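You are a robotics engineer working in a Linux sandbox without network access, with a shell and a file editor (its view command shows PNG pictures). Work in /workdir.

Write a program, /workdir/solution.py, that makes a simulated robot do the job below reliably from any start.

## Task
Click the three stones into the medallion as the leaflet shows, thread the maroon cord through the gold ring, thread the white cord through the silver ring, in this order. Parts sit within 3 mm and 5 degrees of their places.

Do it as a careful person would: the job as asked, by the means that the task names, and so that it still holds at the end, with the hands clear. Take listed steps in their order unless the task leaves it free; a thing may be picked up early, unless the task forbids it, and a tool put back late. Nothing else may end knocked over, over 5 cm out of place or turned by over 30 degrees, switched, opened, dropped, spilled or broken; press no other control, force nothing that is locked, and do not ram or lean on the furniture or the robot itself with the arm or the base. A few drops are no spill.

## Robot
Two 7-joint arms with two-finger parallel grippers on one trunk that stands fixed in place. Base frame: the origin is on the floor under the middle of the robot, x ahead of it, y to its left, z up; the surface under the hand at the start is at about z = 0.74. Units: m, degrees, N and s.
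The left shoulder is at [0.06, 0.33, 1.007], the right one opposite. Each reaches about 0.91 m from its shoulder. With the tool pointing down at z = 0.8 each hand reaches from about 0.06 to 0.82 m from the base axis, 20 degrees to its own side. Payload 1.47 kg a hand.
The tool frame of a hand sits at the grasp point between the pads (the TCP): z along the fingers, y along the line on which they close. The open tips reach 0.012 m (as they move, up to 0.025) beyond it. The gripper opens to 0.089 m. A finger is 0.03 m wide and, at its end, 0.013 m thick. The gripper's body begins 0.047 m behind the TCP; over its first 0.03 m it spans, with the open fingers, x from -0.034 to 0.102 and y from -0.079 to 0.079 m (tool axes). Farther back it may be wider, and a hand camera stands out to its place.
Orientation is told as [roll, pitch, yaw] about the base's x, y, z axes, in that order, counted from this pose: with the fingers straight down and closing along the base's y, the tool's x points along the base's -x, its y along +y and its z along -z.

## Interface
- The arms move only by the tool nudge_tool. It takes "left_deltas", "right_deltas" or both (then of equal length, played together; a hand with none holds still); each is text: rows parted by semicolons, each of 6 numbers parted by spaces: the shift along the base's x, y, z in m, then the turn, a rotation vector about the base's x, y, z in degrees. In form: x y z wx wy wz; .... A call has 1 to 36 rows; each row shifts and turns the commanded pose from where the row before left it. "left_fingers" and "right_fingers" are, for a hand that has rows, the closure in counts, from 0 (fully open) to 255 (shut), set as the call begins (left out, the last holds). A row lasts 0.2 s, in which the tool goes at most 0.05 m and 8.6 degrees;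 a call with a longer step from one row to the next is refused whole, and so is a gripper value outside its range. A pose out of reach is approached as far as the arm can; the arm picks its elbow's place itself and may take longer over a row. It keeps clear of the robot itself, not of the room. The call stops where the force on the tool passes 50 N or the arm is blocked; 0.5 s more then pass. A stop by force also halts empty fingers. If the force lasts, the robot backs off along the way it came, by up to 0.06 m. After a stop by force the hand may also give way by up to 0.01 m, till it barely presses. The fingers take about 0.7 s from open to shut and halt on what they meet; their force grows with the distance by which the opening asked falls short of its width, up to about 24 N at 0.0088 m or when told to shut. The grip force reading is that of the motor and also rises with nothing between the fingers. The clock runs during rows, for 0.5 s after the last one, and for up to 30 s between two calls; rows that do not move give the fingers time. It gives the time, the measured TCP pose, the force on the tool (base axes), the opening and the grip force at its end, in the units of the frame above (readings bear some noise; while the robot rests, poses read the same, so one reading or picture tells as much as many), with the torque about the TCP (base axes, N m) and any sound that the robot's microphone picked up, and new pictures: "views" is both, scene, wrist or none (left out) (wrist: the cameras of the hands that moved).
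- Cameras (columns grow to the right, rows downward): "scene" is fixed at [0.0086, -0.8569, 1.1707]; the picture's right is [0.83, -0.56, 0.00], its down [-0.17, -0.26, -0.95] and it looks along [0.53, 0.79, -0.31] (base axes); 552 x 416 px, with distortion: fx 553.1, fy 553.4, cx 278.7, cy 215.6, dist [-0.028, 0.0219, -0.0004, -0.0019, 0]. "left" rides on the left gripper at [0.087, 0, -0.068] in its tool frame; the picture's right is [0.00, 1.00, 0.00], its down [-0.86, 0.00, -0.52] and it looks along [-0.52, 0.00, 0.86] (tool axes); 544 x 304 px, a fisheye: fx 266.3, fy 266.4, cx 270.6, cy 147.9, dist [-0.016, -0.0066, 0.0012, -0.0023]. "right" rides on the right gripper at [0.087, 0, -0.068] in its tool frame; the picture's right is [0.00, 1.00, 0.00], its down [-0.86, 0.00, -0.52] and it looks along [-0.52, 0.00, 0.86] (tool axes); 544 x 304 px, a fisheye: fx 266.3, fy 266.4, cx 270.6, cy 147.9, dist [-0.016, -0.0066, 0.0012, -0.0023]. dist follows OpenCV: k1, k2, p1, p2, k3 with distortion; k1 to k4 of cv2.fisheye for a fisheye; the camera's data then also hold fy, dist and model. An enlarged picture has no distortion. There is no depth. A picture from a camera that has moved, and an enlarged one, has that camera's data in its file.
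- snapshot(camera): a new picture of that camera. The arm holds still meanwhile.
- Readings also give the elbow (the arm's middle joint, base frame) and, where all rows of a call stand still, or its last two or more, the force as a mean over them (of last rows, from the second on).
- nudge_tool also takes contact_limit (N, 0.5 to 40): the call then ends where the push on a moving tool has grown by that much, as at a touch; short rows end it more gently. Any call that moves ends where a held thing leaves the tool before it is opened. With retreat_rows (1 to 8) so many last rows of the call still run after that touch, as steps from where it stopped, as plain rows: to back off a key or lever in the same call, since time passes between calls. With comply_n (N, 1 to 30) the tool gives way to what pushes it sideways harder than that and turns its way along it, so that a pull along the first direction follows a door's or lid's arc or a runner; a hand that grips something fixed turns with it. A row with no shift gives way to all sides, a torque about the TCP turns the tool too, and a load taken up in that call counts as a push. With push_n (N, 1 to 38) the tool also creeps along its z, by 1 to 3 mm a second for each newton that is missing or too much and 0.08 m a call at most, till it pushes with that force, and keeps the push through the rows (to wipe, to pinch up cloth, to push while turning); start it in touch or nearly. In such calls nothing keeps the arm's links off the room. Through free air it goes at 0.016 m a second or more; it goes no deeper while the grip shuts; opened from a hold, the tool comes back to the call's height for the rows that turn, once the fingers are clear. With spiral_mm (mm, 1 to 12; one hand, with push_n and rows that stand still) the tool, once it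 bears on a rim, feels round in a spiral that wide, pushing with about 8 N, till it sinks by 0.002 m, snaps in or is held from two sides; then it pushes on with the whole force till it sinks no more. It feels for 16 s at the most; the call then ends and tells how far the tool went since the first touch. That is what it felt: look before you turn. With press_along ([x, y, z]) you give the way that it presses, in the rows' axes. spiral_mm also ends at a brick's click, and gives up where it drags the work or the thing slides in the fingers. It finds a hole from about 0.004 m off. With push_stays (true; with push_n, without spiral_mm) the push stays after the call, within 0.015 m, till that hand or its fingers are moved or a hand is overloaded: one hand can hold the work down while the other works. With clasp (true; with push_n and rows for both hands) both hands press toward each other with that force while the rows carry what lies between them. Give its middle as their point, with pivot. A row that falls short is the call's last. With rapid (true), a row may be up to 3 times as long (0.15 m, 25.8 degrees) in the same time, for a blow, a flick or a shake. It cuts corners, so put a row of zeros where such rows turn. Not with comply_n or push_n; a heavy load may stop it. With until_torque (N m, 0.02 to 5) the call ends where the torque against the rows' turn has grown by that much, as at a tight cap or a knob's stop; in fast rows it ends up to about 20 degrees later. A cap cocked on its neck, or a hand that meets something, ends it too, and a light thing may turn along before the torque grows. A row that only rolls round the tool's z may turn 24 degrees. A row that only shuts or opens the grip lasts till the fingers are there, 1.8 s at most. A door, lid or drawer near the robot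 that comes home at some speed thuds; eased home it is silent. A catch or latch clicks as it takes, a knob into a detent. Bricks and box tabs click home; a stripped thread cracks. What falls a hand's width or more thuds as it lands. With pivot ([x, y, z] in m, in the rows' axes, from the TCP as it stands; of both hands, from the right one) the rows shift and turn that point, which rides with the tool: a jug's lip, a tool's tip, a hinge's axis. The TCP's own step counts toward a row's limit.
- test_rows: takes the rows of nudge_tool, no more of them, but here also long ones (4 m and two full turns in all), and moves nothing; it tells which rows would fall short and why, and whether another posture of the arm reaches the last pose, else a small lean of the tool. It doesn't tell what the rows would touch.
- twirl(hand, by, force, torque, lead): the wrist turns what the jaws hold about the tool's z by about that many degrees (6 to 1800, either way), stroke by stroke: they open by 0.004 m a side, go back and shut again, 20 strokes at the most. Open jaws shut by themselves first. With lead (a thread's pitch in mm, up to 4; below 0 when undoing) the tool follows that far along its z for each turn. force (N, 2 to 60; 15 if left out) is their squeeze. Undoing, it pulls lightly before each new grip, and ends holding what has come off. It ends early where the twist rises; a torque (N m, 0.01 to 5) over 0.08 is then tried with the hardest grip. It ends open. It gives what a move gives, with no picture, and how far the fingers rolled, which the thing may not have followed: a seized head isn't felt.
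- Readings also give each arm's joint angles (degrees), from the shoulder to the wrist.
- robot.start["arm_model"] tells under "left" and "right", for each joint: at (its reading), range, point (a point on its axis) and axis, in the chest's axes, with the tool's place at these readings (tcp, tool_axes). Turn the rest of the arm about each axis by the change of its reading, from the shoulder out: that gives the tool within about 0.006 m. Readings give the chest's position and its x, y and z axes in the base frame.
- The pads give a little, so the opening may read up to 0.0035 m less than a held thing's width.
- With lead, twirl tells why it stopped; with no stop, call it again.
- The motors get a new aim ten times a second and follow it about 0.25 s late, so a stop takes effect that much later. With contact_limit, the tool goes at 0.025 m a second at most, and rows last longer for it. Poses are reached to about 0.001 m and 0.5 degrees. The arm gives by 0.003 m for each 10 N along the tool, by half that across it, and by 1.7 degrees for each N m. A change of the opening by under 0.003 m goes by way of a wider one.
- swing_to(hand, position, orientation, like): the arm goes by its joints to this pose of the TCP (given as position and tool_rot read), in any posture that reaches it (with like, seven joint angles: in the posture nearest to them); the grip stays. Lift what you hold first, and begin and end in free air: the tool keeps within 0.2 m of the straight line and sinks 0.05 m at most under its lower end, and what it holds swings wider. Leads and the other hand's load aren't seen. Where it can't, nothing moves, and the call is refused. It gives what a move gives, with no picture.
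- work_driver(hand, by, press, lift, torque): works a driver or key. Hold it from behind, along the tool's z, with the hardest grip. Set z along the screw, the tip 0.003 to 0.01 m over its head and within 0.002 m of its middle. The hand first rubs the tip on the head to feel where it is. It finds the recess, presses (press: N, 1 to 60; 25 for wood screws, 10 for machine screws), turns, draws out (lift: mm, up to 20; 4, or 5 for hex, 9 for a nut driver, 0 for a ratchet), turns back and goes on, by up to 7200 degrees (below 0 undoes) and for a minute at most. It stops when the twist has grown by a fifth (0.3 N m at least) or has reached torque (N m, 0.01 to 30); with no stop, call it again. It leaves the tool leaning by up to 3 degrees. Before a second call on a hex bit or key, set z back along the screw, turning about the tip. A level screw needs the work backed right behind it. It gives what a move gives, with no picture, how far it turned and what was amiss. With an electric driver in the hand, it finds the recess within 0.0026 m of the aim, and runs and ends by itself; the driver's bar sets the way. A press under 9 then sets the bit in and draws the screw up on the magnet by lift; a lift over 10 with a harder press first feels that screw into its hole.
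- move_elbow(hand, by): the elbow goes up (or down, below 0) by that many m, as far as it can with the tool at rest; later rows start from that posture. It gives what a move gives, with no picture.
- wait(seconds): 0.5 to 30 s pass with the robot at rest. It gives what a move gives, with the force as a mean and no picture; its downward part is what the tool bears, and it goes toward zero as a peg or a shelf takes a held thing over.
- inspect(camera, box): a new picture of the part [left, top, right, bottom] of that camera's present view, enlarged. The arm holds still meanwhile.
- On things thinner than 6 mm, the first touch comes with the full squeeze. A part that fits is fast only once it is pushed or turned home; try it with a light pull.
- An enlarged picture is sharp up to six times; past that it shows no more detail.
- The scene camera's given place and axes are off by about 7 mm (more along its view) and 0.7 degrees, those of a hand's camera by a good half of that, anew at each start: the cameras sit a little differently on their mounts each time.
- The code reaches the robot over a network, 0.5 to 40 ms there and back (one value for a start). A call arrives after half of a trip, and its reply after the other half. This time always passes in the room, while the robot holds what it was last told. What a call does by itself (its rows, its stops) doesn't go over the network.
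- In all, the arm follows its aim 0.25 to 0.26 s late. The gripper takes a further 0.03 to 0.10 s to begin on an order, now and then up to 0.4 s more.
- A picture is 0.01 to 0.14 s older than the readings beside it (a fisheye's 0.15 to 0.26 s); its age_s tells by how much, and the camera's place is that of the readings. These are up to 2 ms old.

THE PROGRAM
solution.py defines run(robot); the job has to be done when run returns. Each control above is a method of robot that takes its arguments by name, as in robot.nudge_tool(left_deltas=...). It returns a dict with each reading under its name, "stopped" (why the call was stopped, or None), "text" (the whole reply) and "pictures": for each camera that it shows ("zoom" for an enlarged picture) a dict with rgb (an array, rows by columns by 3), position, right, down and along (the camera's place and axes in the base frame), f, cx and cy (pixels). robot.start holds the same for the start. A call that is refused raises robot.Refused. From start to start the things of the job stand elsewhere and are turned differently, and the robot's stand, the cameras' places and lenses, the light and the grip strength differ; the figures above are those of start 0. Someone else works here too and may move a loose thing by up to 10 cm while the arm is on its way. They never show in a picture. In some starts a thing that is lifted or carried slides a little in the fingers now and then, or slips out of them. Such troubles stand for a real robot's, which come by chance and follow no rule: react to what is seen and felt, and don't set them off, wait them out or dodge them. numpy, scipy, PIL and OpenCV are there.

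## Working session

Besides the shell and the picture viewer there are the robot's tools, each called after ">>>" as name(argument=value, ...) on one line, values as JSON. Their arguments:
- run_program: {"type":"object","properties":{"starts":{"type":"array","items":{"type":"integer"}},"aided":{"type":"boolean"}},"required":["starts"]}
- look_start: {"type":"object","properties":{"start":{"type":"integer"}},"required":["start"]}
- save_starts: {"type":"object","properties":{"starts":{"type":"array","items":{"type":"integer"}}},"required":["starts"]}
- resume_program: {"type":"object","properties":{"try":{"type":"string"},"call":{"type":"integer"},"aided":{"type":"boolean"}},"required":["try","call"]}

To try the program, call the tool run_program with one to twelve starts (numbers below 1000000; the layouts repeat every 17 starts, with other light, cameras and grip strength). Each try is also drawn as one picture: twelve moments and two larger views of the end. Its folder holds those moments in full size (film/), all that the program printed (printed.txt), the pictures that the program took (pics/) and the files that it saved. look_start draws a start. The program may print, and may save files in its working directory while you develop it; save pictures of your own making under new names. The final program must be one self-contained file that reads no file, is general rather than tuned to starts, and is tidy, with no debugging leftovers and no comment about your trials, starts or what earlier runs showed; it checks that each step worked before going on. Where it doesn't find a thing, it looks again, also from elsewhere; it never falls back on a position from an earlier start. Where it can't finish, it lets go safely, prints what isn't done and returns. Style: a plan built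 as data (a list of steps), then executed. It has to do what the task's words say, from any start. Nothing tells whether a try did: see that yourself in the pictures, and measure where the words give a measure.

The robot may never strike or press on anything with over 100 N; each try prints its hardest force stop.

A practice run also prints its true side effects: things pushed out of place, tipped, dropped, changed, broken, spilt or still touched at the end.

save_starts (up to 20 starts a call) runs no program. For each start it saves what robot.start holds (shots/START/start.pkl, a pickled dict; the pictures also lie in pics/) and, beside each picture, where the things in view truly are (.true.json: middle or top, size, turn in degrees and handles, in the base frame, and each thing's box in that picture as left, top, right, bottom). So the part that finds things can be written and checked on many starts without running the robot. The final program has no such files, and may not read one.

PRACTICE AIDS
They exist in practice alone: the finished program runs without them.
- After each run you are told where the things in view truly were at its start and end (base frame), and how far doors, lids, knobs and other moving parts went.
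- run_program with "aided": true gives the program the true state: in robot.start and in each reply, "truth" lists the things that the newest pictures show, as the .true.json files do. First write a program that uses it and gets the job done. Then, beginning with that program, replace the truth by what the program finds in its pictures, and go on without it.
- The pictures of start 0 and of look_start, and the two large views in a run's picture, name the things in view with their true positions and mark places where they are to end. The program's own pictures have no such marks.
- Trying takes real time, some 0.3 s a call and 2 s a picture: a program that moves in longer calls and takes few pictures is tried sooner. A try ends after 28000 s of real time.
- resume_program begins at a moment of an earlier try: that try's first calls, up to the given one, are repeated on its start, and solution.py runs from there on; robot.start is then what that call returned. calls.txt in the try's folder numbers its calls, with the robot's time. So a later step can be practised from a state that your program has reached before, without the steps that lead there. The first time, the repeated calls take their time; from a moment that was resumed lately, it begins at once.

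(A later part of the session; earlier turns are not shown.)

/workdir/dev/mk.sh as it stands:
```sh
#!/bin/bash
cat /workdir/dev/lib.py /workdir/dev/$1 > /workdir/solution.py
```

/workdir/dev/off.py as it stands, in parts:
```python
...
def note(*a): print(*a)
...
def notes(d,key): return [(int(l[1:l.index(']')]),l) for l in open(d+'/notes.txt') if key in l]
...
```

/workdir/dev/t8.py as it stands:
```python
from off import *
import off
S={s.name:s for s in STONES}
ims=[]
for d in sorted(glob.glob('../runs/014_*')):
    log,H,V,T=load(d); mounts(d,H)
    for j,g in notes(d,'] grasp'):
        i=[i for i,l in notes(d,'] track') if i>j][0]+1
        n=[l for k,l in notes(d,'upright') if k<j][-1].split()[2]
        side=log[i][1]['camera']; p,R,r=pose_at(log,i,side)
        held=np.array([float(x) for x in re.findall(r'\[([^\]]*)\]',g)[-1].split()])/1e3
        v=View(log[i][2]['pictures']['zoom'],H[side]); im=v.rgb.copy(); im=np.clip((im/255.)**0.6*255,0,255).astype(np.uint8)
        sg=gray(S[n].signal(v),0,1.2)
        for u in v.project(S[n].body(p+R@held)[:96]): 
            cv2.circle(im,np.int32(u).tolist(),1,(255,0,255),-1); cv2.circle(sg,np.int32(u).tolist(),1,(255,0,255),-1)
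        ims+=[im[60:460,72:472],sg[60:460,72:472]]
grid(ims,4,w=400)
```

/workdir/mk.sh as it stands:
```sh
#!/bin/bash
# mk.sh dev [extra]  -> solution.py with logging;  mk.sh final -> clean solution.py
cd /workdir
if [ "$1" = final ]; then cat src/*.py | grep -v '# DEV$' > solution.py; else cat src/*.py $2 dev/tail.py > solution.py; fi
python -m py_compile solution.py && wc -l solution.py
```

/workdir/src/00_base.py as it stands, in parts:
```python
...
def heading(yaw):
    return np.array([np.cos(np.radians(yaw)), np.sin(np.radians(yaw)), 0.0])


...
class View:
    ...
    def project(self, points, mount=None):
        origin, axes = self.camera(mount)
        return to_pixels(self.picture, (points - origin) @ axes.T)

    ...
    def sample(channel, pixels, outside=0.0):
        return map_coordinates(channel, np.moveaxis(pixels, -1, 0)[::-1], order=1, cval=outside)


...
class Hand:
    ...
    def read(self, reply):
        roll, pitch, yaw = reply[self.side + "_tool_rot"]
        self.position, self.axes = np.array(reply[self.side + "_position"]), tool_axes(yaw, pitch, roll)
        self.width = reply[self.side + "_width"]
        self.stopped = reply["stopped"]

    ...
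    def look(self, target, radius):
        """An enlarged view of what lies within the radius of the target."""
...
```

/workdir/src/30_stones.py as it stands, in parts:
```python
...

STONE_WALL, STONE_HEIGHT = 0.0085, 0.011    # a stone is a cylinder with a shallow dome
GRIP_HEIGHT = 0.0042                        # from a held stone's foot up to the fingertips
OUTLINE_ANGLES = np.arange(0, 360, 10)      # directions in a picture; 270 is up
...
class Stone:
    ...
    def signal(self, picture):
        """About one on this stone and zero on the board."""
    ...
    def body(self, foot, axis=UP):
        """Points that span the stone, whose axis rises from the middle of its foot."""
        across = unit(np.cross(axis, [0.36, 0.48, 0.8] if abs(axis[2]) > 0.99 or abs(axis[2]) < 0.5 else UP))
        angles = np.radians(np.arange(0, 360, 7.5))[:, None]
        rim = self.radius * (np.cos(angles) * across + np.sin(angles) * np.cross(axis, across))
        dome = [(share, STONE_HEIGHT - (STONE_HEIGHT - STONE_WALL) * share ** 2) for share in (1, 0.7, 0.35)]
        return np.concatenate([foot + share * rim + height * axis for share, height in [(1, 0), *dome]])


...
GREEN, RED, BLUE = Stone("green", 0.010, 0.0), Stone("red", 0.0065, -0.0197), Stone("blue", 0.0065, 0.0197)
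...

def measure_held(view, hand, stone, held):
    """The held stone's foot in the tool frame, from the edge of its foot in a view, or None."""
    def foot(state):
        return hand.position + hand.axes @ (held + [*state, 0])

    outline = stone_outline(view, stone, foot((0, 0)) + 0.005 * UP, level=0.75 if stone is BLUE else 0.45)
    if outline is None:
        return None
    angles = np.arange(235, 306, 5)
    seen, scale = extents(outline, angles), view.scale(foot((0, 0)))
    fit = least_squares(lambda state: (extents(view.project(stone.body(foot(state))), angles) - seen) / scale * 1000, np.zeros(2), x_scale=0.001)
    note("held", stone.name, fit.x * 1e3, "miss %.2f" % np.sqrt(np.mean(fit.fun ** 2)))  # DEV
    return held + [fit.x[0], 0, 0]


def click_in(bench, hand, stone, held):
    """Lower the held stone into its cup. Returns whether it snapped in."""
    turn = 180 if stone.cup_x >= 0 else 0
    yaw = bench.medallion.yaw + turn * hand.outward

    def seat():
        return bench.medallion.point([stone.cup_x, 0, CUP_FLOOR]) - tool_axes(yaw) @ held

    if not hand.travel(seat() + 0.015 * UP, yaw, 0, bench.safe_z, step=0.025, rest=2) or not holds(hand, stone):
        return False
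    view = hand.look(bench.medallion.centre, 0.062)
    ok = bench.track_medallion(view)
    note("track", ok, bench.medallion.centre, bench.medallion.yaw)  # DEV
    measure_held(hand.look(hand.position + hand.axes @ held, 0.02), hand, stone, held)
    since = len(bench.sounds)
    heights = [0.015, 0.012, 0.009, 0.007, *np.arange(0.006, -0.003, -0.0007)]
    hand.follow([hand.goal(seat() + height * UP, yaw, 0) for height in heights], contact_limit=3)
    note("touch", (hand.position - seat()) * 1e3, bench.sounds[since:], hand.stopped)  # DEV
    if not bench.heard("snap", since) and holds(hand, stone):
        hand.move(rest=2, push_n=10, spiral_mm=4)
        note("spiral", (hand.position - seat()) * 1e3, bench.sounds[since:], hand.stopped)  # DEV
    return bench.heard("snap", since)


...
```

```bash
cd /workdir && python - <<'E'
p='/workdir/src/30_stones.py'; s=open(p).read()
s=s.replace("STONE_WALL, STONE_HEIGHT = 0.0085, 0.011","STONE_WALL, STONE_HEIGHT = 0.0077, 0.011")
s=s.replace("GRIP_HEIGHT = 0.0042","GRIP_HEIGHT = 0.0033")
s=s.replace("* share ** 2) for share in (1, 0.7, 0.35)]","* share ** 3) for share in (1, 0.85, 0.65, 0.35)]")
a=s.index("def measure_held"); b=s.index("def click_in")
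s=s[:a]+'''def measure_held(view, hand, stone, held):
    """The held stone's foot in the tool frame, from the near edge of that foot in a view, or None."""
    low, high = (0.35, 0.6) if stone is RED else (0.15, 0.45)
    covered = np.clip((stone.signal(view) - low) / (high - low), 0, 1)
    shifts = np.mgrid[-0.007:0.007:0.00015, -0.0024:0.0025:0.00015, 0:1].reshape(3, -1, 1).transpose(1, 2, 0)
    arc = np.array([heading(angle) for angle in np.linspace(-50, 50, 21)])
    score = sum(np.sign(-gap) * view.sample(covered, view.project(
        hand.position + (held + shifts + (stone.radius + gap) * arc) @ hand.axes.T)).mean(axis=1)
        for gap in (-0.0007, -0.0002, 0.0002, 0.0007))
    note("held", stone.name, shifts[score.argmax(), 0] * 1e3, "score %.2f" % score.max())  # DEV
    return held + shifts[score.argmax(), 0] if score.max() > 0.5 else None


'''+s[b:]
s=s.replace('''    measure_held(hand.look(hand.position + hand.axes @ held, 0.02), hand, stone, held)
''','''    seen = measure_held(hand.look(hand.position + hand.axes @ held, 0.02), hand, stone, held)
    held = held if seen is None else seen
''')
open(p,'w').write(s)
E
cd dev && sed -i 's/^        ims+=\[im/        class hh: position=p; axes=R\n        measure_held(v,hh,S[n],held)\n        ims+=[im/' t8.py && python t8.py; cd .. && ./mk.sh dev
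```

```text
held green [-0.25  0.75  0.  ] score 1.87
held green [-1.15  0.15  0.  ] score 1.70
held green [-1.75  1.05  0.  ] score 1.99
held green [-1.6 -0.6  0. ] score 1.95
held green [-1.9   0.45  0.  ] score 2.00
held green [-1.45 -1.05  0.  ] score 1.51
held red [-2.8   0.45  0.  ] score 1.80
held blue [-0.55  1.05  0.  ] score 1.70
792 solution.py
```

>>> run_program(starts=[34,35,36,37,38,39,41,42,43,44,45,46], aided=true)

```text
start 34: the program ran to its end; ended at 194 s after 115 calls; force stops 0; side effects: none; picture: runs/015_start34/film.png
truly, at the start (base frame, m): green stone middle [0.341, 0.088, 0.757], turned 143.0 degrees; red stone middle [0.271, -0.188, 0.757], turned 172.0 degrees; blue stone middle [0.305, 0.062, 0.757], turned -45.0 degrees; maroon cord middle [0.394, 0.094, 0.753]; gold ring top [0.395, -0.106, 0.821], turned 0.0 degrees; white cord middle [0.394, -0.382, 0.753]; silver ring top [0.395, -0.184, 0.821], turned -180.0 degrees; gold medallion middle [0.395, -0.145, 0.821], turned -90.0 degrees; yellow work board middle [0.385, -0.145, 0.778], turned -90.0 degrees; yellow rope middle [0.598, -0.315, 0.747]; yellow rope brass end middle [0.598, -0.157, 0.748], turned -1.0 degrees; red rope brass end middle [0.628, -0.348, 0.748], turned 178.0 degrees; red rope middle [0.628, -0.145, 0.746]
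truly, at the end (base frame, m): green stone middle [0.395, -0.144, 0.82], turned 134.0 degrees; red stone middle [0.375, -0.145, 0.82], turned -150.0 degrees; blue stone middle [0.415, -0.144, 0.82], turned -88.0 degrees; maroon cord middle [0.394, 0.094, 0.753]; gold ring top [0.395, -0.106, 0.821], turned 1.0 degrees; white cord middle [0.394, -0.382, 0.753]; silver ring top [0.396, -0.183, 0.821], turned -179.0 degrees; gold medallion middle [0.395, -0.144, 0.821], turned -89.0 degrees; yellow rope brass end middle [0.598, -0.473, 0.748], turned 178.0 degrees; blue napkin middle [0.332, -0.767, 0.754]; yellow rope middle [0.598, -0.315, 0.747]
Done: find the medallion.
Done: calibrate the right camera.
Done: calibrate the left camera.
Done: click in the green stone.
Done: click in the red stone.
Done: click in the blue stone.

start 35: the program ran to its end; ended at 134 s after 83 calls; force stops 0; side effects: none; picture: runs/015_start35/film.png
truly, at the start (base frame, m): green stone middle [0.264, -0.223, 0.757], turned 143.0 degrees; red stone middle [0.232, -0.036, 0.757], turned 54.0 degrees; blue stone middle [0.261, -0.115, 0.757], turned -101.0 degrees; maroon cord middle [0.394, 0.144, 0.753]; gold ring top [0.395, -0.056, 0.821], turned 0.0 degrees; white cord middle [0.394, -0.332, 0.753]; silver ring top [0.395, -0.134, 0.821], turned -180.0 degrees; gold medallion middle [0.395, -0.095, 0.821], turned -90.0 degrees; yellow work board middle [0.385, -0.095, 0.778], turned -90.0 degrees; yellow rope middle [0.598, -0.265, 0.747]; red rope brass end middle [0.628, -0.298, 0.748], turned 178.0 degrees; yellow rope brass end middle [0.598, -0.107, 0.748], turned -1.0 degrees; blue rope middle [0.598, 0.075, 0.747]; yellow rope brass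 end middle [0.598, -0.423, 0.748], turned 178.0 degrees; red rope middle [0.628, -0.095, 0.746]; blue rope brass end middle [0.598, 0.188, 0.748], turned -1.0 degrees
truly, at the end (base frame, m): green stone middle [0.396, -0.095, 0.82], turned -164.0 degrees; red stone middle [0.376, -0.096, 0.82], turned -76.0 degrees; blue stone middle [0.416, -0.094, 0.82], turned -48.0 degrees; maroon cord middle [0.394, 0.144, 0.753]; gold ring top [0.394, -0.056, 0.821], turned 2.0 degrees; white cord middle [0.394, -0.332, 0.753]; silver ring top [0.397, -0.134, 0.821], turned -178.0 degrees; blue napkin middle [0.332, -0.717, 0.754]; yellow rope brass end middle [0.598, -0.423, 0.748], turned 178.0 degrees; red tea towel middle [0.542, -0.704, 0.756]
Done: find the medallion.
Done: calibrate the right camera.
Done: calibrate the left camera.
Done: click in the green stone.
Done: click in the red stone.
Done: click in the blue stone.

start 36: the program ran to its end; ended at 109 s after 55 calls; force stops 0; side effects: nk green is still touched; picture: runs/015_start36/film.png
truly, at the start (base frame, m): green stone middle [0.241, -0.115, 0.757], turned 124.0 degrees; red stone middle [0.332, -0.073, 0.757], turned 28.0 degrees; blue stone middle [0.248, 0.139, 0.757], turned 166.0 degrees; maroon cord middle [0.394, 0.244, 0.753]; gold ring top [0.395, 0.044, 0.821], turned 0.0 degrees; white cord middle [0.394, -0.232, 0.753]; silver ring top [0.395, -0.034, 0.821], turned -180.0 degrees; gold medallion middle [0.395, 0.005, 0.821], turned -90.0 degrees; blue rope middle [0.598, 0.175, 0.747]; blue rope brass end middle [0.598, 0.288, 0.748], turned -1.0 degrees; yellow work board middle [0.385, 0.005, 0.778], turned -90.0 degrees; red rope brass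 end middle [0.628, 0.208, 0.748], turned -1.0 degrees; blue rope brass end middle [0.598, 0.062, 0.748], turned 178.0 degrees; yellow rope brass end middle [0.598, -0.007, 0.748], turned -1.0 degrees; red rope middle [0.628, 0.005, 0.746]
truly, at the end (base frame, m): green stone middle [0.329, 0.47, 1.048], turned 77.0 degrees; red stone middle [0.332, -0.073, 0.757], turned 28.0 degrees; blue stone middle [0.248, 0.139, 0.757], turned 166.0 degrees; maroon cord middle [0.394, 0.244, 0.753]; gold ring top [0.392, 0.044, 0.821], turned 2.0 degrees; white cord middle [0.394, -0.232, 0.753]; silver ring top [0.396, -0.034, 0.821], turned -178.0 degrees; blue napkin middle [0.332, -0.617, 0.754]; red tea towel middle [0.541, -0.604, 0.756]; yellow rope brass end middle [0.598, -0.323, 0.748], turned 178.0 degrees
Done: find the medallion.
Done: calibrate the right camera.
Done: calibrate the left camera.
Stopped: the green stone is not in its cup. Not done: click in the green stone; click in the red stone; click in the blue stone.

start 37: the program ran to its end; ended at 144 s after 83 calls; force stops 0; side effects: none; picture: runs/015_start37/film.png
truly, at the start (base frame, m): green stone middle [0.286, -0.138, 0.757], turned 16.0 degrees; red stone middle [0.241, -0.022, 0.757], turned 5.0 degrees; blue stone middle [0.334, -0.072, 0.757], turned -177.0 degrees; maroon cord middle [0.394, 0.244, 0.753]; gold ring top [0.395, 0.044, 0.821], turned 0.0 degrees; white cord middle [0.394, -0.232, 0.753]; silver ring top [0.395, -0.034, 0.821], turned -180.0 degrees; gold medallion middle [0.395, 0.005, 0.821], turned -90.0 degrees; yellow rope middle [0.598, -0.165, 0.747]; blue rope middle [0.598, 0.175, 0.747]; yellow work board middle [0.385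, 0.005, 0.778], turned -90.0 degrees; yellow rope brass end middle [0.598, -0.323, 0.748], turned 178.0 degrees; red rope brass end middle [0.628, -0.198, 0.748], turned 178.0 degrees; blue rope brass end middle [0.598, 0.288, 0.748], turned -1.0 degrees; red rope brass end middle [0.628, 0.208, 0.748], turned -1.0 degrees; blue rope brass end middle [0.598, 0.062, 0.748], turned 178.0 degrees
truly, at the end (base frame, m): green stone middle [0.396, 0.005, 0.82], turned 64.0 degrees; red stone middle [0.376, 0.005, 0.82], turned -129.0 degrees; blue stone middle [0.416, 0.005, 0.82], turned -85.0 degrees; maroon cord middle [0.394, 0.244, 0.753]; gold ring top [0.396, 0.043, 0.821], turned 0.0 degrees; white cord middle [0.394, -0.232, 0.753]; silver ring top [0.395, -0.034, 0.821], turned 180.0 degrees; blue napkin middle [0.332, -0.617, 0.754]; red tea towel middle [0.542, -0.604, 0.756]; yellow rope brass end middle [0.598, -0.323, 0.748], turned 178.0 degrees
Done: find the medallion.
Done: calibrate the right camera.
Done: calibrate the left camera.
Done: click in the green stone.
Done: click in the red stone.
Done: click in the blue stone.

start 38: the program ran to its end; ended at 160 s after 88 calls; force stops 0; side effects: none; picture: runs/015_start38/film.png
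truly, at the start (base frame, m): green stone middle [0.278, -0.168, 0.757], turned -105.0 degrees; red stone middle [0.341, -0.024, 0.757], turned -39.0 degrees; blue stone middle [0.309, 0.179, 0.757], turned 36.0 degrees; maroon cord middle [0.394, 0.194, 0.753]; gold ring top [0.395, -0.006, 0.821], turned 0.0 degrees; white cord middle [0.394, -0.282, 0.753]; silver ring top [0.395, -0.084, 0.821], turned -180.0 degrees; gold medallion middle [0.395, -0.045, 0.821], turned -90.0 degrees; yellow rope middle [0.598, -0.215, 0.747]; yellow rope brass end middle [0.598, -0.373, 0.748], turned 178.0 degrees; red rope brass end middle [0.628, -0.248, 0.748], turned 178.0 degrees; yellow work board middle [0.385, -0.045, 0.778], turned -90.0 degrees
truly, at the end (base frame, m): green stone middle [0.395, -0.046, 0.82], turned -53.0 degrees; red stone middle [0.375, -0.047, 0.82], turned -12.0 degrees; blue stone middle [0.415, -0.045, 0.82], turned 87.0 degrees; maroon cord middle [0.394, 0.194, 0.753]; gold ring top [0.394, -0.007, 0.821], turned 2.0 degrees; white cord middle [0.394, -0.282, 0.753]; silver ring top [0.397, -0.085, 0.821], turned -178.0 degrees; blue napkin middle [0.332, -0.667, 0.754]; red tea towel middle [0.542, -0.654, 0.756]; yellow rope brass end middle [0.598, -0.373, 0.748], turned 178.0 degrees
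Done: find the medallion.
Done: calibrate the right camera.
Done: calibrate the left camera.
Done: click in the green stone.
Done: click in the red stone.
Done: click in the blue stone.

start 39: the program ran to its end; ended at 160 s after 73 calls; force stops 0; side effects: nk red is still touched; picture: runs/015_start39/film.png
truly, at the start (base frame, m): green stone middle [0.354, 0.213, 0.757], turned 142.0 degrees; red stone middle [0.302, 0.042, 0.757], turned 145.0 degrees; blue stone middle [0.359, -0.116, 0.757], turned 98.0 degrees; maroon cord middle [0.394, 0.244, 0.753]; gold ring top [0.395, 0.044, 0.821], turned 0.0 degrees; white cord middle [0.394, -0.232, 0.753]; silver ring top [0.395, -0.034, 0.821], turned -180.0 degrees; gold medallion middle [0.395, 0.005, 0.821], turned -90.0 degrees; yellow rope middle [0.598, -0.165, 0.747]; yellow work board middle [0.385, 0.005, 0.778], turned -90.0 degrees; red rope brass end middle [0.628, -0.198, 0.748], turned 178.0 degrees; yellow rope brass end middle [0.598, -0.323, 0.748], turned 178.0 degrees; yellow rope brass end middle [0.598, -0.007, 0.748], turned -1.0 degrees; red rope middle [0.628, 0.005, 0.746]
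truly, at the end (base frame, m): green stone middle [0.395, 0.004, 0.82], turned -141.0 degrees; red stone middle [0.329, 0.477, 1.049], turned 105.0 degrees; blue stone middle [0.359, -0.116, 0.757], turned 98.0 degrees; maroon cord middle [0.394, 0.244, 0.753]; gold ring top [0.38, 0.04, 0.821], turned 23.0 degrees; white cord middle [0.394, -0.232, 0.753]; silver ring top [0.41, -0.032, 0.821], turned -157.0 degrees; blue napkin middle [0.332, -0.617, 0.754]; red tea towel middle [0.542, -0.604, 0.756]; yellow rope brass end middle [0.598, -0.323, 0.748], turned 178.0 degrees
Done: find the medallion.
Done: calibrate the right camera.
Done: calibrate the left camera.
Done: click in the green stone.
Stopped: the red stone is not in its cup. Not done: click in the red stone; click in the blue stone.

start 41: the program ran to its end; ended at 196 s after 91 calls; force stops 0; side effects: nk blue is still touched; picture: runs/015_start41/film.png
truly, at the start (base frame, m): green stone middle [0.29, 0.051, 0.757], turned -59.0 degrees; red stone middle [0.294, -0.001, 0.757], turned -86.0 degrees; blue stone middle [0.313, -0.149, 0.757], turned -122.0 degrees; maroon cord middle [0.444, 0.244, 0.753]; gold ring top [0.445, 0.044, 0.821], turned 0.0 degrees; white cord middle [0.444, -0.232, 0.753]; silver ring top [0.445, -0.034, 0.821], turned -180.0 degrees; gold medallion middle [0.445, 0.005, 0.821], turned -90.0 degrees; yellow work board middle [0.435, 0.005, 0.778], turned -90.0 degrees; yellow rope middle [0.648, -0.165, 0.747]; yellow rope brass end middle [0.648, -0.323, 0.748], turned 178.0 degrees; red rope brass end middle [0.678, -0.198, 0.748], turned 178.0 degrees; yellow rope brass end middle [0.648, -0.007, 0.748], turned -1.0 degrees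; blue rope middle [0.648, 0.175, 0.747]; blue rope brass end middle [0.648, 0.062, 0.748], turned 178.0 degrees
truly, at the end (base frame, m): green stone middle [0.445, 0.004, 0.82], turned -89.0 degrees; red stone middle [0.426, -0.003, 0.82], turned 49.0 degrees; blue stone middle [0.328, -0.477, 1.048], turned -76.0 degrees; maroon cord middle [0.444, 0.244, 0.753]; gold ring top [0.432, 0.04, 0.821], turned 20.0 degrees; white cord middle [0.444, -0.232, 0.753]; silver ring top [0.458, -0.032, 0.821], turned -160.0 degrees; blue napkin middle [0.382, -0.617, 0.754]; red tea towel middle [0.592, -0.604, 0.756]
Done: find the medallion.
Done: calibrate the right camera.
Done: calibrate the left camera.
Done: click in the green stone.
Done: click in the red stone.
Stopped: the blue stone is not in its cup. Not done: click in the blue stone.

start 42: the program ran to its end; ended at 147 s after 86 calls; force stops 0; side effects: none; picture: runs/015_start42/film.png
truly, at the start (base frame, m): green stone middle [0.241, 0.142, 0.757], turned -139.0 degrees; red stone middle [0.291, -0.116, 0.757], turned -109.0 degrees; blue stone middle [0.291, -0.033, 0.757], turned -6.0 degrees; maroon cord middle [0.394, 0.294, 0.753]; gold ring top [0.395, 0.094, 0.821], turned 0.0 degrees; white cord middle [0.394, -0.182, 0.753]; silver ring top [0.395, 0.016, 0.821], turned -180.0 degrees; gold medallion middle [0.395, 0.055, 0.821], turned -90.0 degrees; yellow rope middle [0.598, -0.115, 0.747]; yellow rope brass end middle [0.598, -0.273, 0.748], turned 178.0 degrees; red rope brass end middle [0.628, -0.148, 0.748], turned 178.0 degrees; yellow work board middle [0.385, 0.055, 0.778], turned -90.0 degrees; blue rope middle [0.598, 0.225, 0.747]; blue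 rope brass end middle [0.598, 0.338, 0.748], turned -1.0 degrees; red rope brass end middle [0.628, 0.258, 0.748], turned -1.0 degrees; blue rope brass end middle [0.598, 0.112, 0.748], turned 178.0 degrees
truly, at the end (base frame, m): green stone middle [0.395, 0.055, 0.82], turned 165.0 degrees; red stone middle [0.375, 0.056, 0.82], turned 119.0 degrees; blue stone middle [0.415, 0.053, 0.82], turned 20.0 degrees; maroon cord middle [0.394, 0.294, 0.753]; gold ring top [0.398, 0.093, 0.821], turned -4.0 degrees; white cord middle [0.394, -0.182, 0.753]; silver ring top [0.392, 0.016, 0.821], turned 176.0 degrees; blue napkin middle [0.332, -0.567, 0.754]; red tea towel middle [0.542, -0.554, 0.756]; blue rope brass end middle [0.598, 0.338, 0.748], turned -1.0 degrees
Done: find the medallion.
Done: calibrate the right camera.
Done: calibrate the left camera.
Done: click in the green stone.
Done: click in the red stone.
Done: click in the blue stone.

start 43: the program ran to its end; ended at 220 s after 115 calls; force stops 0; side effects: nk blue is still touched; picture: runs/015_start43/film.png
truly, at the start (base frame, m): green stone middle [0.328, -0.115, 0.757], turned 68.0 degrees; red stone middle [0.29, -0.109, 0.757], turned -172.0 degrees; blue stone middle [0.396, 0.11, 0.757], turned -35.0 degrees; maroon cord middle [0.444, 0.144, 0.753]; gold ring top [0.445, -0.056, 0.821], turned 0.0 degrees; white cord middle [0.444, -0.332, 0.753]; silver ring top [0.445, -0.134, 0.821], turned -180.0 degrees; gold medallion middle [0.445, -0.095, 0.821], turned -90.0 degrees; yellow work board middle [0.435, -0.095, 0.778], turned -90.0 degrees; yellow rope middle [0.648, -0.265, 0.747]; red rope brass end middle [0.678, -0.298, 0.748], turned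 178.0 degrees; yellow rope brass end middle [0.648, -0.107, 0.748], turned -1.0 degrees; yellow rope brass end middle [0.648, -0.423, 0.748], turned 178.0 degrees; red rope middle [0.678, -0.095, 0.746]; blue rope brass end middle [0.648, -0.038, 0.748], turned 178.0 degrees; blue rope middle [0.648, 0.075, 0.747]
truly, at the end (base frame, m): green stone middle [0.444, -0.095, 0.82], turned 105.0 degrees; red stone middle [0.428, -0.105, 0.822], turned 178.0 degrees; blue stone middle [0.329, 0.477, 1.048], turned -75.0 degrees; maroon cord middle [0.444, 0.144, 0.753]; gold ring top [0.424, -0.061, 0.821], turned 31.0 degrees; white cord middle [0.444, -0.332, 0.753]; silver ring top [0.465, -0.128, 0.821], turned -149.0 degrees; blue napkin middle [0.382, -0.717, 0.754]
Done: find the medallion.
Done: calibrate the right camera.
Done: calibrate the left camera.
Done: click in the green stone.
Done: click in the red stone.
Stopped: the blue stone is not in its cup. Not done: click in the blue stone.

start 44: the program ran to its end; ended at 160 s after 95 calls; force stops 0; side effects: none; picture: runs/015_start44/film.png
truly, at the start (base frame, m): green stone middle [0.276, -0.002, 0.757], turned -102.0 degrees; red stone middle [0.257, 0.073, 0.757], turned -82.0 degrees; blue stone middle [0.296, -0.119, 0.757], turned -145.0 degrees; maroon cord middle [0.394, 0.194, 0.753]; gold ring top [0.395, -0.006, 0.821], turned 0.0 degrees; white cord middle [0.394, -0.282, 0.753]; silver ring top [0.395, -0.084, 0.821], turned -180.0 degrees; gold medallion middle [0.395, -0.045, 0.821], turned -90.0 degrees; blue rope middle [0.598, 0.125, 0.747]; blue rope brass end middle [0.598, 0.238, 0.748], turned -1.0 degrees; red rope brass end middle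 [0.628, 0.158, 0.748], turned -1.0 degrees; yellow work board middle [0.385, -0.045, 0.778], turned -90.0 degrees; blue rope brass end middle [0.598, 0.012, 0.748], turned 178.0 degrees; yellow rope brass end middle [0.598, -0.057, 0.748], turned -1.0 degrees; red rope middle [0.628, -0.045, 0.746]
truly, at the end (base frame, m): green stone middle [0.394, -0.045, 0.82], turned -46.0 degrees; red stone middle [0.374, -0.045, 0.82], turned 44.0 degrees; blue stone middle [0.414, -0.045, 0.82], turned 167.0 degrees; maroon cord middle [0.394, 0.194, 0.753]; gold ring top [0.394, -0.007, 0.821], turned 0.0 degrees; white cord middle [0.394, -0.282, 0.753]; silver ring top [0.394, -0.084, 0.821], turned 180.0 degrees; blue napkin middle [0.332, -0.667, 0.754]; red tea towel middle [0.541, -0.654, 0.756]; yellow rope brass end middle [0.598, -0.373, 0.748], turned 178.0 degrees
Done: find the medallion.
Done: calibrate the right camera.
Done: calibrate the left camera.
Done: click in the green stone.
Done: click in the red stone.
Done: click in the blue stone.

start 45: the program ran to its end; ended at 179 s after 88 calls; force stops 0; side effects: nk red is still touched; picture: runs/015_start45/film.png
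truly, at the start (base frame, m): green stone middle [0.276, 0.011, 0.757], turned -17.0 degrees; red stone middle [0.267, 0.105, 0.757], turned -76.0 degrees; blue stone middle [0.371, -0.053, 0.757], turned -101.0 degrees; maroon cord middle [0.394, 0.294, 0.753]; gold ring top [0.395, 0.094, 0.821], turned 0.0 degrees; white cord middle [0.394, -0.182, 0.753]; silver ring top [0.395, 0.016, 0.821], turned -180.0 degrees; gold medallion middle [0.395, 0.055, 0.821], turned -90.0 degrees; yellow work board middle [0.385, 0.055, 0.778], turned -90.0 degrees; blue rope middle [0.598, 0.225, 0.747]; blue rope brass end middle [0.598, 0.338, 0.748], turned -1.0 degrees; red rope brass end middle [0.628, 0.258, 0.748], turned -1.0 degrees; blue rope brass end middle [0.598, 0.112, 0.748], turned 178.0 degrees
truly, at the end (base frame, m): green stone middle [0.396, 0.055, 0.82], turned 92.0 degrees; red stone middle [0.331, -0.478, 1.046], turned -43.0 degrees; blue stone middle [0.371, -0.053, 0.757], turned -101.0 degrees; maroon cord middle [0.394, 0.294, 0.753]; gold ring top [0.385, 0.092, 0.821], turned 16.0 degrees; white cord middle [0.394, -0.182, 0.753]; silver ring top [0.407, 0.018, 0.821], turned -164.0 degrees; blue napkin middle [0.332, -0.567, 0.754]; red tea towel middle [0.541, -0.554, 0.756]; blue rope brass end middle [0.598, 0.338, 0.748], turned -1.0 degrees
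Done: find the medallion.
Done: calibrate the right camera.
Done: calibrate the left camera.
Done: click in the green stone.
Stopped: the red stone is not in its cup. Not done: click in the red stone; click in the blue stone.

start 46: the program ran to its end; ended at 155 s after 88 calls; force stops 0; side effects: none; picture: runs/015_start46/film.png
truly, at the start (base frame, m): green stone middle [0.301, -0.012, 0.757], turned 65.0 degrees; red stone middle [0.3, -0.249, 0.757], turned -30.0 degrees; blue stone middle [0.352, -0.061, 0.757], turned 89.0 degrees; maroon cord middle [0.444, 0.144, 0.753]; gold ring top [0.445, -0.056, 0.821], turned 0.0 degrees; white cord middle [0.444, -0.332, 0.753]; silver ring top [0.445, -0.134, 0.821], turned -180.0 degrees; gold medallion middle [0.445, -0.095, 0.821], turned -90.0 degrees; yellow work board middle [0.435, -0.095, 0.778], turned -90.0 degrees; yellow rope middle [0.648, -0.265, 0.747]; blue rope middle [0.648, 0.075, 0.747]; blue rope brass end middle [0.648, -0.038, 0.748], turned 178.0 degrees; yellow rope brass end middle [0.648, -0.107, 0.748], turned -1.0 degrees; red rope brass end middle [0.678, -0.298, 0.748], turned 178.0 degrees; blue rope brass end middle [0.648, 0.188, 0.748], turned -1.0 degrees; red rope brass end middle [0.678, 0.108, 0.748], turned -1.0 degrees
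truly, at the end (base frame, m): green stone middle [0.446, -0.095, 0.82], turned 100.0 degrees; red stone middle [0.426, -0.095, 0.82], turned 99.0 degrees; blue stone middle [0.466, -0.095, 0.82], turned 75.0 degrees; maroon cord middle [0.444, 0.144, 0.753]; gold ring top [0.446, -0.056, 0.821], turned 0.0 degrees; white cord middle [0.444, -0.332, 0.753]; silver ring top [0.446, -0.134, 0.821], turned 180.0 degrees; blue napkin middle [0.382, -0.717, 0.754]
Done: find the medallion.
Done: calibrate the right camera.
Done: calibrate the left camera.
Done: click in the green stone.
Done: click in the red stone.
Done: click in the blue stone.
```

```bash
cd /workdir && cat > dev/sum.sh <<'E'
#!/bin/bash
for d in "$@"; do echo "== $d"; grep -v "spot\|calibrated\|upright" $d/notes.txt | grep -v "!! nudge_tool \['heard: snap'\]" | sed 's/stopped in row \([0-9]*\) ([a-z]* hand): \(.\{0,40\}\).*/r\1 \2/; s/the force on the tool changed by as much/touch/; s/\(\.[0-9][0-9][0-9][0-9]\)[0-9]*/\1/g' | cut -c1-150; done
E
chmod +x dev/sum.sh; dev/sum.sh runs/015_start{36,39,41,43,45}
```

```text
== runs/015_start36
[36] grasp left 130 [ 1.3146  0.     27.9159] 0.0203
[39] track True [0.3957 0.0048 0.8204] -0.9902
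[40] held green [-0.7   0.45  0.  ] score 1.65
[41] touch [-0.0588 -0.1993 -0.3108] [] r17 touch
[42] spiral [-3.3588  0.3007 -0.8108] [] r3 it sank and bears again, or is held from
[44] track True [0.395  0.0056 0.8204] 0.0882
[45] held green [-0.85  0.    0.  ] score 1.78
[46] touch [ 0.0544 -0.3976 -0.5209] [] r17 touch
[47] spiral [-3.2456 -0.8976 -0.7209] [] r3 it sank and bears again, or is held from
[49] track True [0.3948 0.005  0.8204] 0.1072
[50] held green [-0.85 -0.3   0.  ] score 1.79
[51] touch [ 0.1059  0.4008 -0.7409] [] r17 touch
[52] spiral [-2.6941  0.1008 -0.8409] [] r3 it sank and bears again, or is held from
[52] lost 0.0196 r3 it sank and bears again, or is held from
== runs/015_start39
[36] grasp left 130 [-0.05    0.     27.8994] 0.0196
[39] track True [0.3944 0.0045 0.8206] -0.3415
[40] held green [-1.45  0.45  0.  ] score 1.99
[41] touch [-0.2858 -0.4529 -0.291 ] ['heard: snap'] r17 touch
[43] released []
[54] grasp left 130 [-6.5103 -0.     27.3971] 0.0126
[57] track True [0.395  0.0039 0.8206] 1.5502
[58] held red [-1.75  0.    0.  ] score 1.02
[59] touch [ 1.1263 -0.825  -0.2173] [] r17 touch
[60]   !! nudge_tool ['heard: pop'] None
[60] spiral [ 2.6263 -3.325  -0.3173] ['heard: pop'] None
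[62] track True [0.3942 0.0047 0.8207] 13.5053
[63] held red [-0.7  -0.15  0.  ] score 1.16
[64] touch [-1.0958  0.9193  0.4345] [] r15 touch
[65] spiral [2.3042 0.1193 0.2345] [] None
[67] track True [0.3947 0.004  0.8207] 19.6032
[68] held red [-1.3  0.   0. ] score 1.23
[69] touch [-0.5942  0.1466  0.4059] [] r15 touch
[70] spiral [-5.6942 -7.6534 -0.1941] [] None
[70] lost 0.0124 None
== runs/015_start41
[37] grasp right -130 [-0.4793 -0.     28.0308] 0.0195
[40] track True [0.4451 0.0066 0.8202] -1.3504
[41] held green [-0.7 -1.8  0. ] score 1.94
[42] touch [ 0.0686  0.4099 -0.0494] ['heard: snap'] r16 touch
[44] released []
[54] grasp right -130 [-6.783   0.     27.8691] 0.0124
[57] track True [0.4468 0.0048 0.8202] -0.2012
[58] held red [-2.95  0.15  0.  ] score 1.57
[59] touch [-0.2282  0.2874 -0.5025] [] r17 touch
[60] spiral [-0.2282 -5.7126 -0.3025] ['heard: snap'] r3 it sank and bears again, or is held from
[62] released []
[72] grasp right -130 [-6.5211 -0.     27.5672] 0.013
[75] track True [0.4449 0.0063 0.8202] 12.4519
[76] held blue [-2.2  -1.65  0.  ] score 1.34
[77] touch [0.5479 0.1175 0.9886] [] r16 touch
[78] spiral [-3.8521  3.8175 -0.4114] [] None
[80] track True [0.4441 0.0064 0.8203] 19.9703
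[81] held blue [-2.5  -1.35  0.  ] score 1.04
[82] touch [0.6302 0.0249 1.0369] [] r17 touch
[83] spiral [-2.0698 -1.5751  0.2369] [] r3 it sank and bears again, or is held from
[85] track True [0.445  0.0054 0.8203] 21.9432
[86] held blue [-1.75 -1.35  0.  ] score 1.23
[87] touch [-0.2114  0.4627 -0.0026] [] r17 touch
[88] spiral [-0.7114 -1.3373 -0.4026] [] None
[88] lost 0.013 None
== runs/015_start43
[37] grasp right -200 [ 0.7025 -0.     28.176 ] 0.0199
[40] track True [ 0.4457 -0.0942  0.8198] -0.7622
[41] held green [ 0.05 -0.6   0.  ] score 1.99
[42] touch [-0.776   0.2771 -0.1178] ['heard: snap'] r15 touch
[44] released []
[55] grasp left 130 [-7.0432 -0.     28.2581] 0.0131
[57]   !! nudge_tool ['heard: thud'] r17 the held thing left the tool; the comman
[57] lost 0.0002 r17 the held thing left the tool; the comman
[68] grasp right -40 [-6.3961 -0.     27.9786] 0.0134
[71] track True [ 0.4462 -0.0949  0.8199] 0.5315
[72] held red [-1.9   0.15  0.  ] score 1.40
[73] touch [-0.0169  0.3064  0.1513] [] r17 touch
[74] spiral [ 1.2831 -4.6936  0.0513] [] r3 it sank and bears again, or is held from
[76] track True [ 0.4461 -0.0961  0.8199] 8.8592
[77] held red [-1.75  0.15  0.  ] score 1.42
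[78] touch [0.3712 0.1072 0.2879] [] r17 touch
[79] spiral [0.1712 0.1072 0.1879] [] r3 it sank and bears again, or is held from
[81] track True [ 0.4451 -0.0951  0.82  ] 12.4772
[82] held red [-1.3  -0.15  0.  ] score 1.53
[83] touch [ 0.8872  0.3654 -0.1308] ['heard: snap'] r16 touch
[84]   !! nudge_tool ['heard: pop'] None
[85] released ['heard: pop']
[96] grasp left 130 [-7.1968 -0.     28.0475] 0.0122
[99] track True [ 0.4432 -0.0953  0.8199] 11.4255
[100] held blue [-2.35  0.3   0.  ] score 1.46
[101] touch [ 0.1464 -0.0569 -0.2815] [] r17 touch
[102] spiral [-2.3536  3.7431 -0.1815] [] r3 it sank and bears again, or is held from
[104] track True [ 0.4441 -0.0941  0.8199] 19.6593
[105] held blue [-2.05  0.3   0.  ] score 1.59
[106] touch [-0.224  -0.283  -0.3643] [] r17 touch
[107] spiral [-2.924   2.817  -0.3643] [] r3 it sank and bears again, or is held from
[109] track True [ 0.4443 -0.0938  0.8199] 28.4474
[110] held blue [-2.05 -0.15  0.  ] score 1.49
[111] touch [-0.9151 -0.4392  0.5502] [] r16 touch
[112] spiral [-3.0151  0.9608 -0.3498] [] r3 it sank and bears again, or is held from
[112] lost 0.0122 r3 it sank and bears again, or is held from
== runs/015_start45
[37] grasp right -130 [-0.3851  0.     28.6367] 0.0202
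[39]   !! nudge_tool ['heard: thud'] r10 the held thing left the tool; the comman
[39] lost 0.0 r10 the held thing left the tool; the comman
[51] grasp left 50 [-0.3643  0.     28.1365] 0.0201
[54] track True [0.3964 0.0549 0.8205] -0.1374
[55] held green [1.1  0.15 0.  ] score 1.98
[56] touch [-0.1476  0.2074  0.2973] ['heard: snap'] r13 touch
[58] released []
[69] grasp right -130 [-5.4103 -0.     27.6338] 0.0133
[72] track True [0.3951 0.0554 0.8205] -0.7769
[73] held red [-1.15  0.15  0.  ] score 1.74
[74] touch [ 0.9195  0.7176 -0.5178] [] r16 touch
[75] spiral [0.5195 2.5176 0.2822] [] r3 it sank and bears again, or is held from
[77] track True [0.3938 0.0566 0.8205] -4.4900
[78] held red [-0.55  0.3   0.  ] score 1.29
[79] touch [0.1834 0.7841 0.387 ] [] r15 touch
[80] spiral [ 1.0834 -2.9159 -0.413 ] [] r3 it sank and bears again, or is held from
[82] track True [0.3941 0.0544 0.8205] 0.9355
[83] held red [-0.85  0.    0.  ] score 1.46
[84] touch [ 0.4546 -0.6472 -0.6104] [] r17 touch
[85] spiral [ 2.0546 -2.8472 -0.5104] [] None
[85] lost 0.0132 None
```

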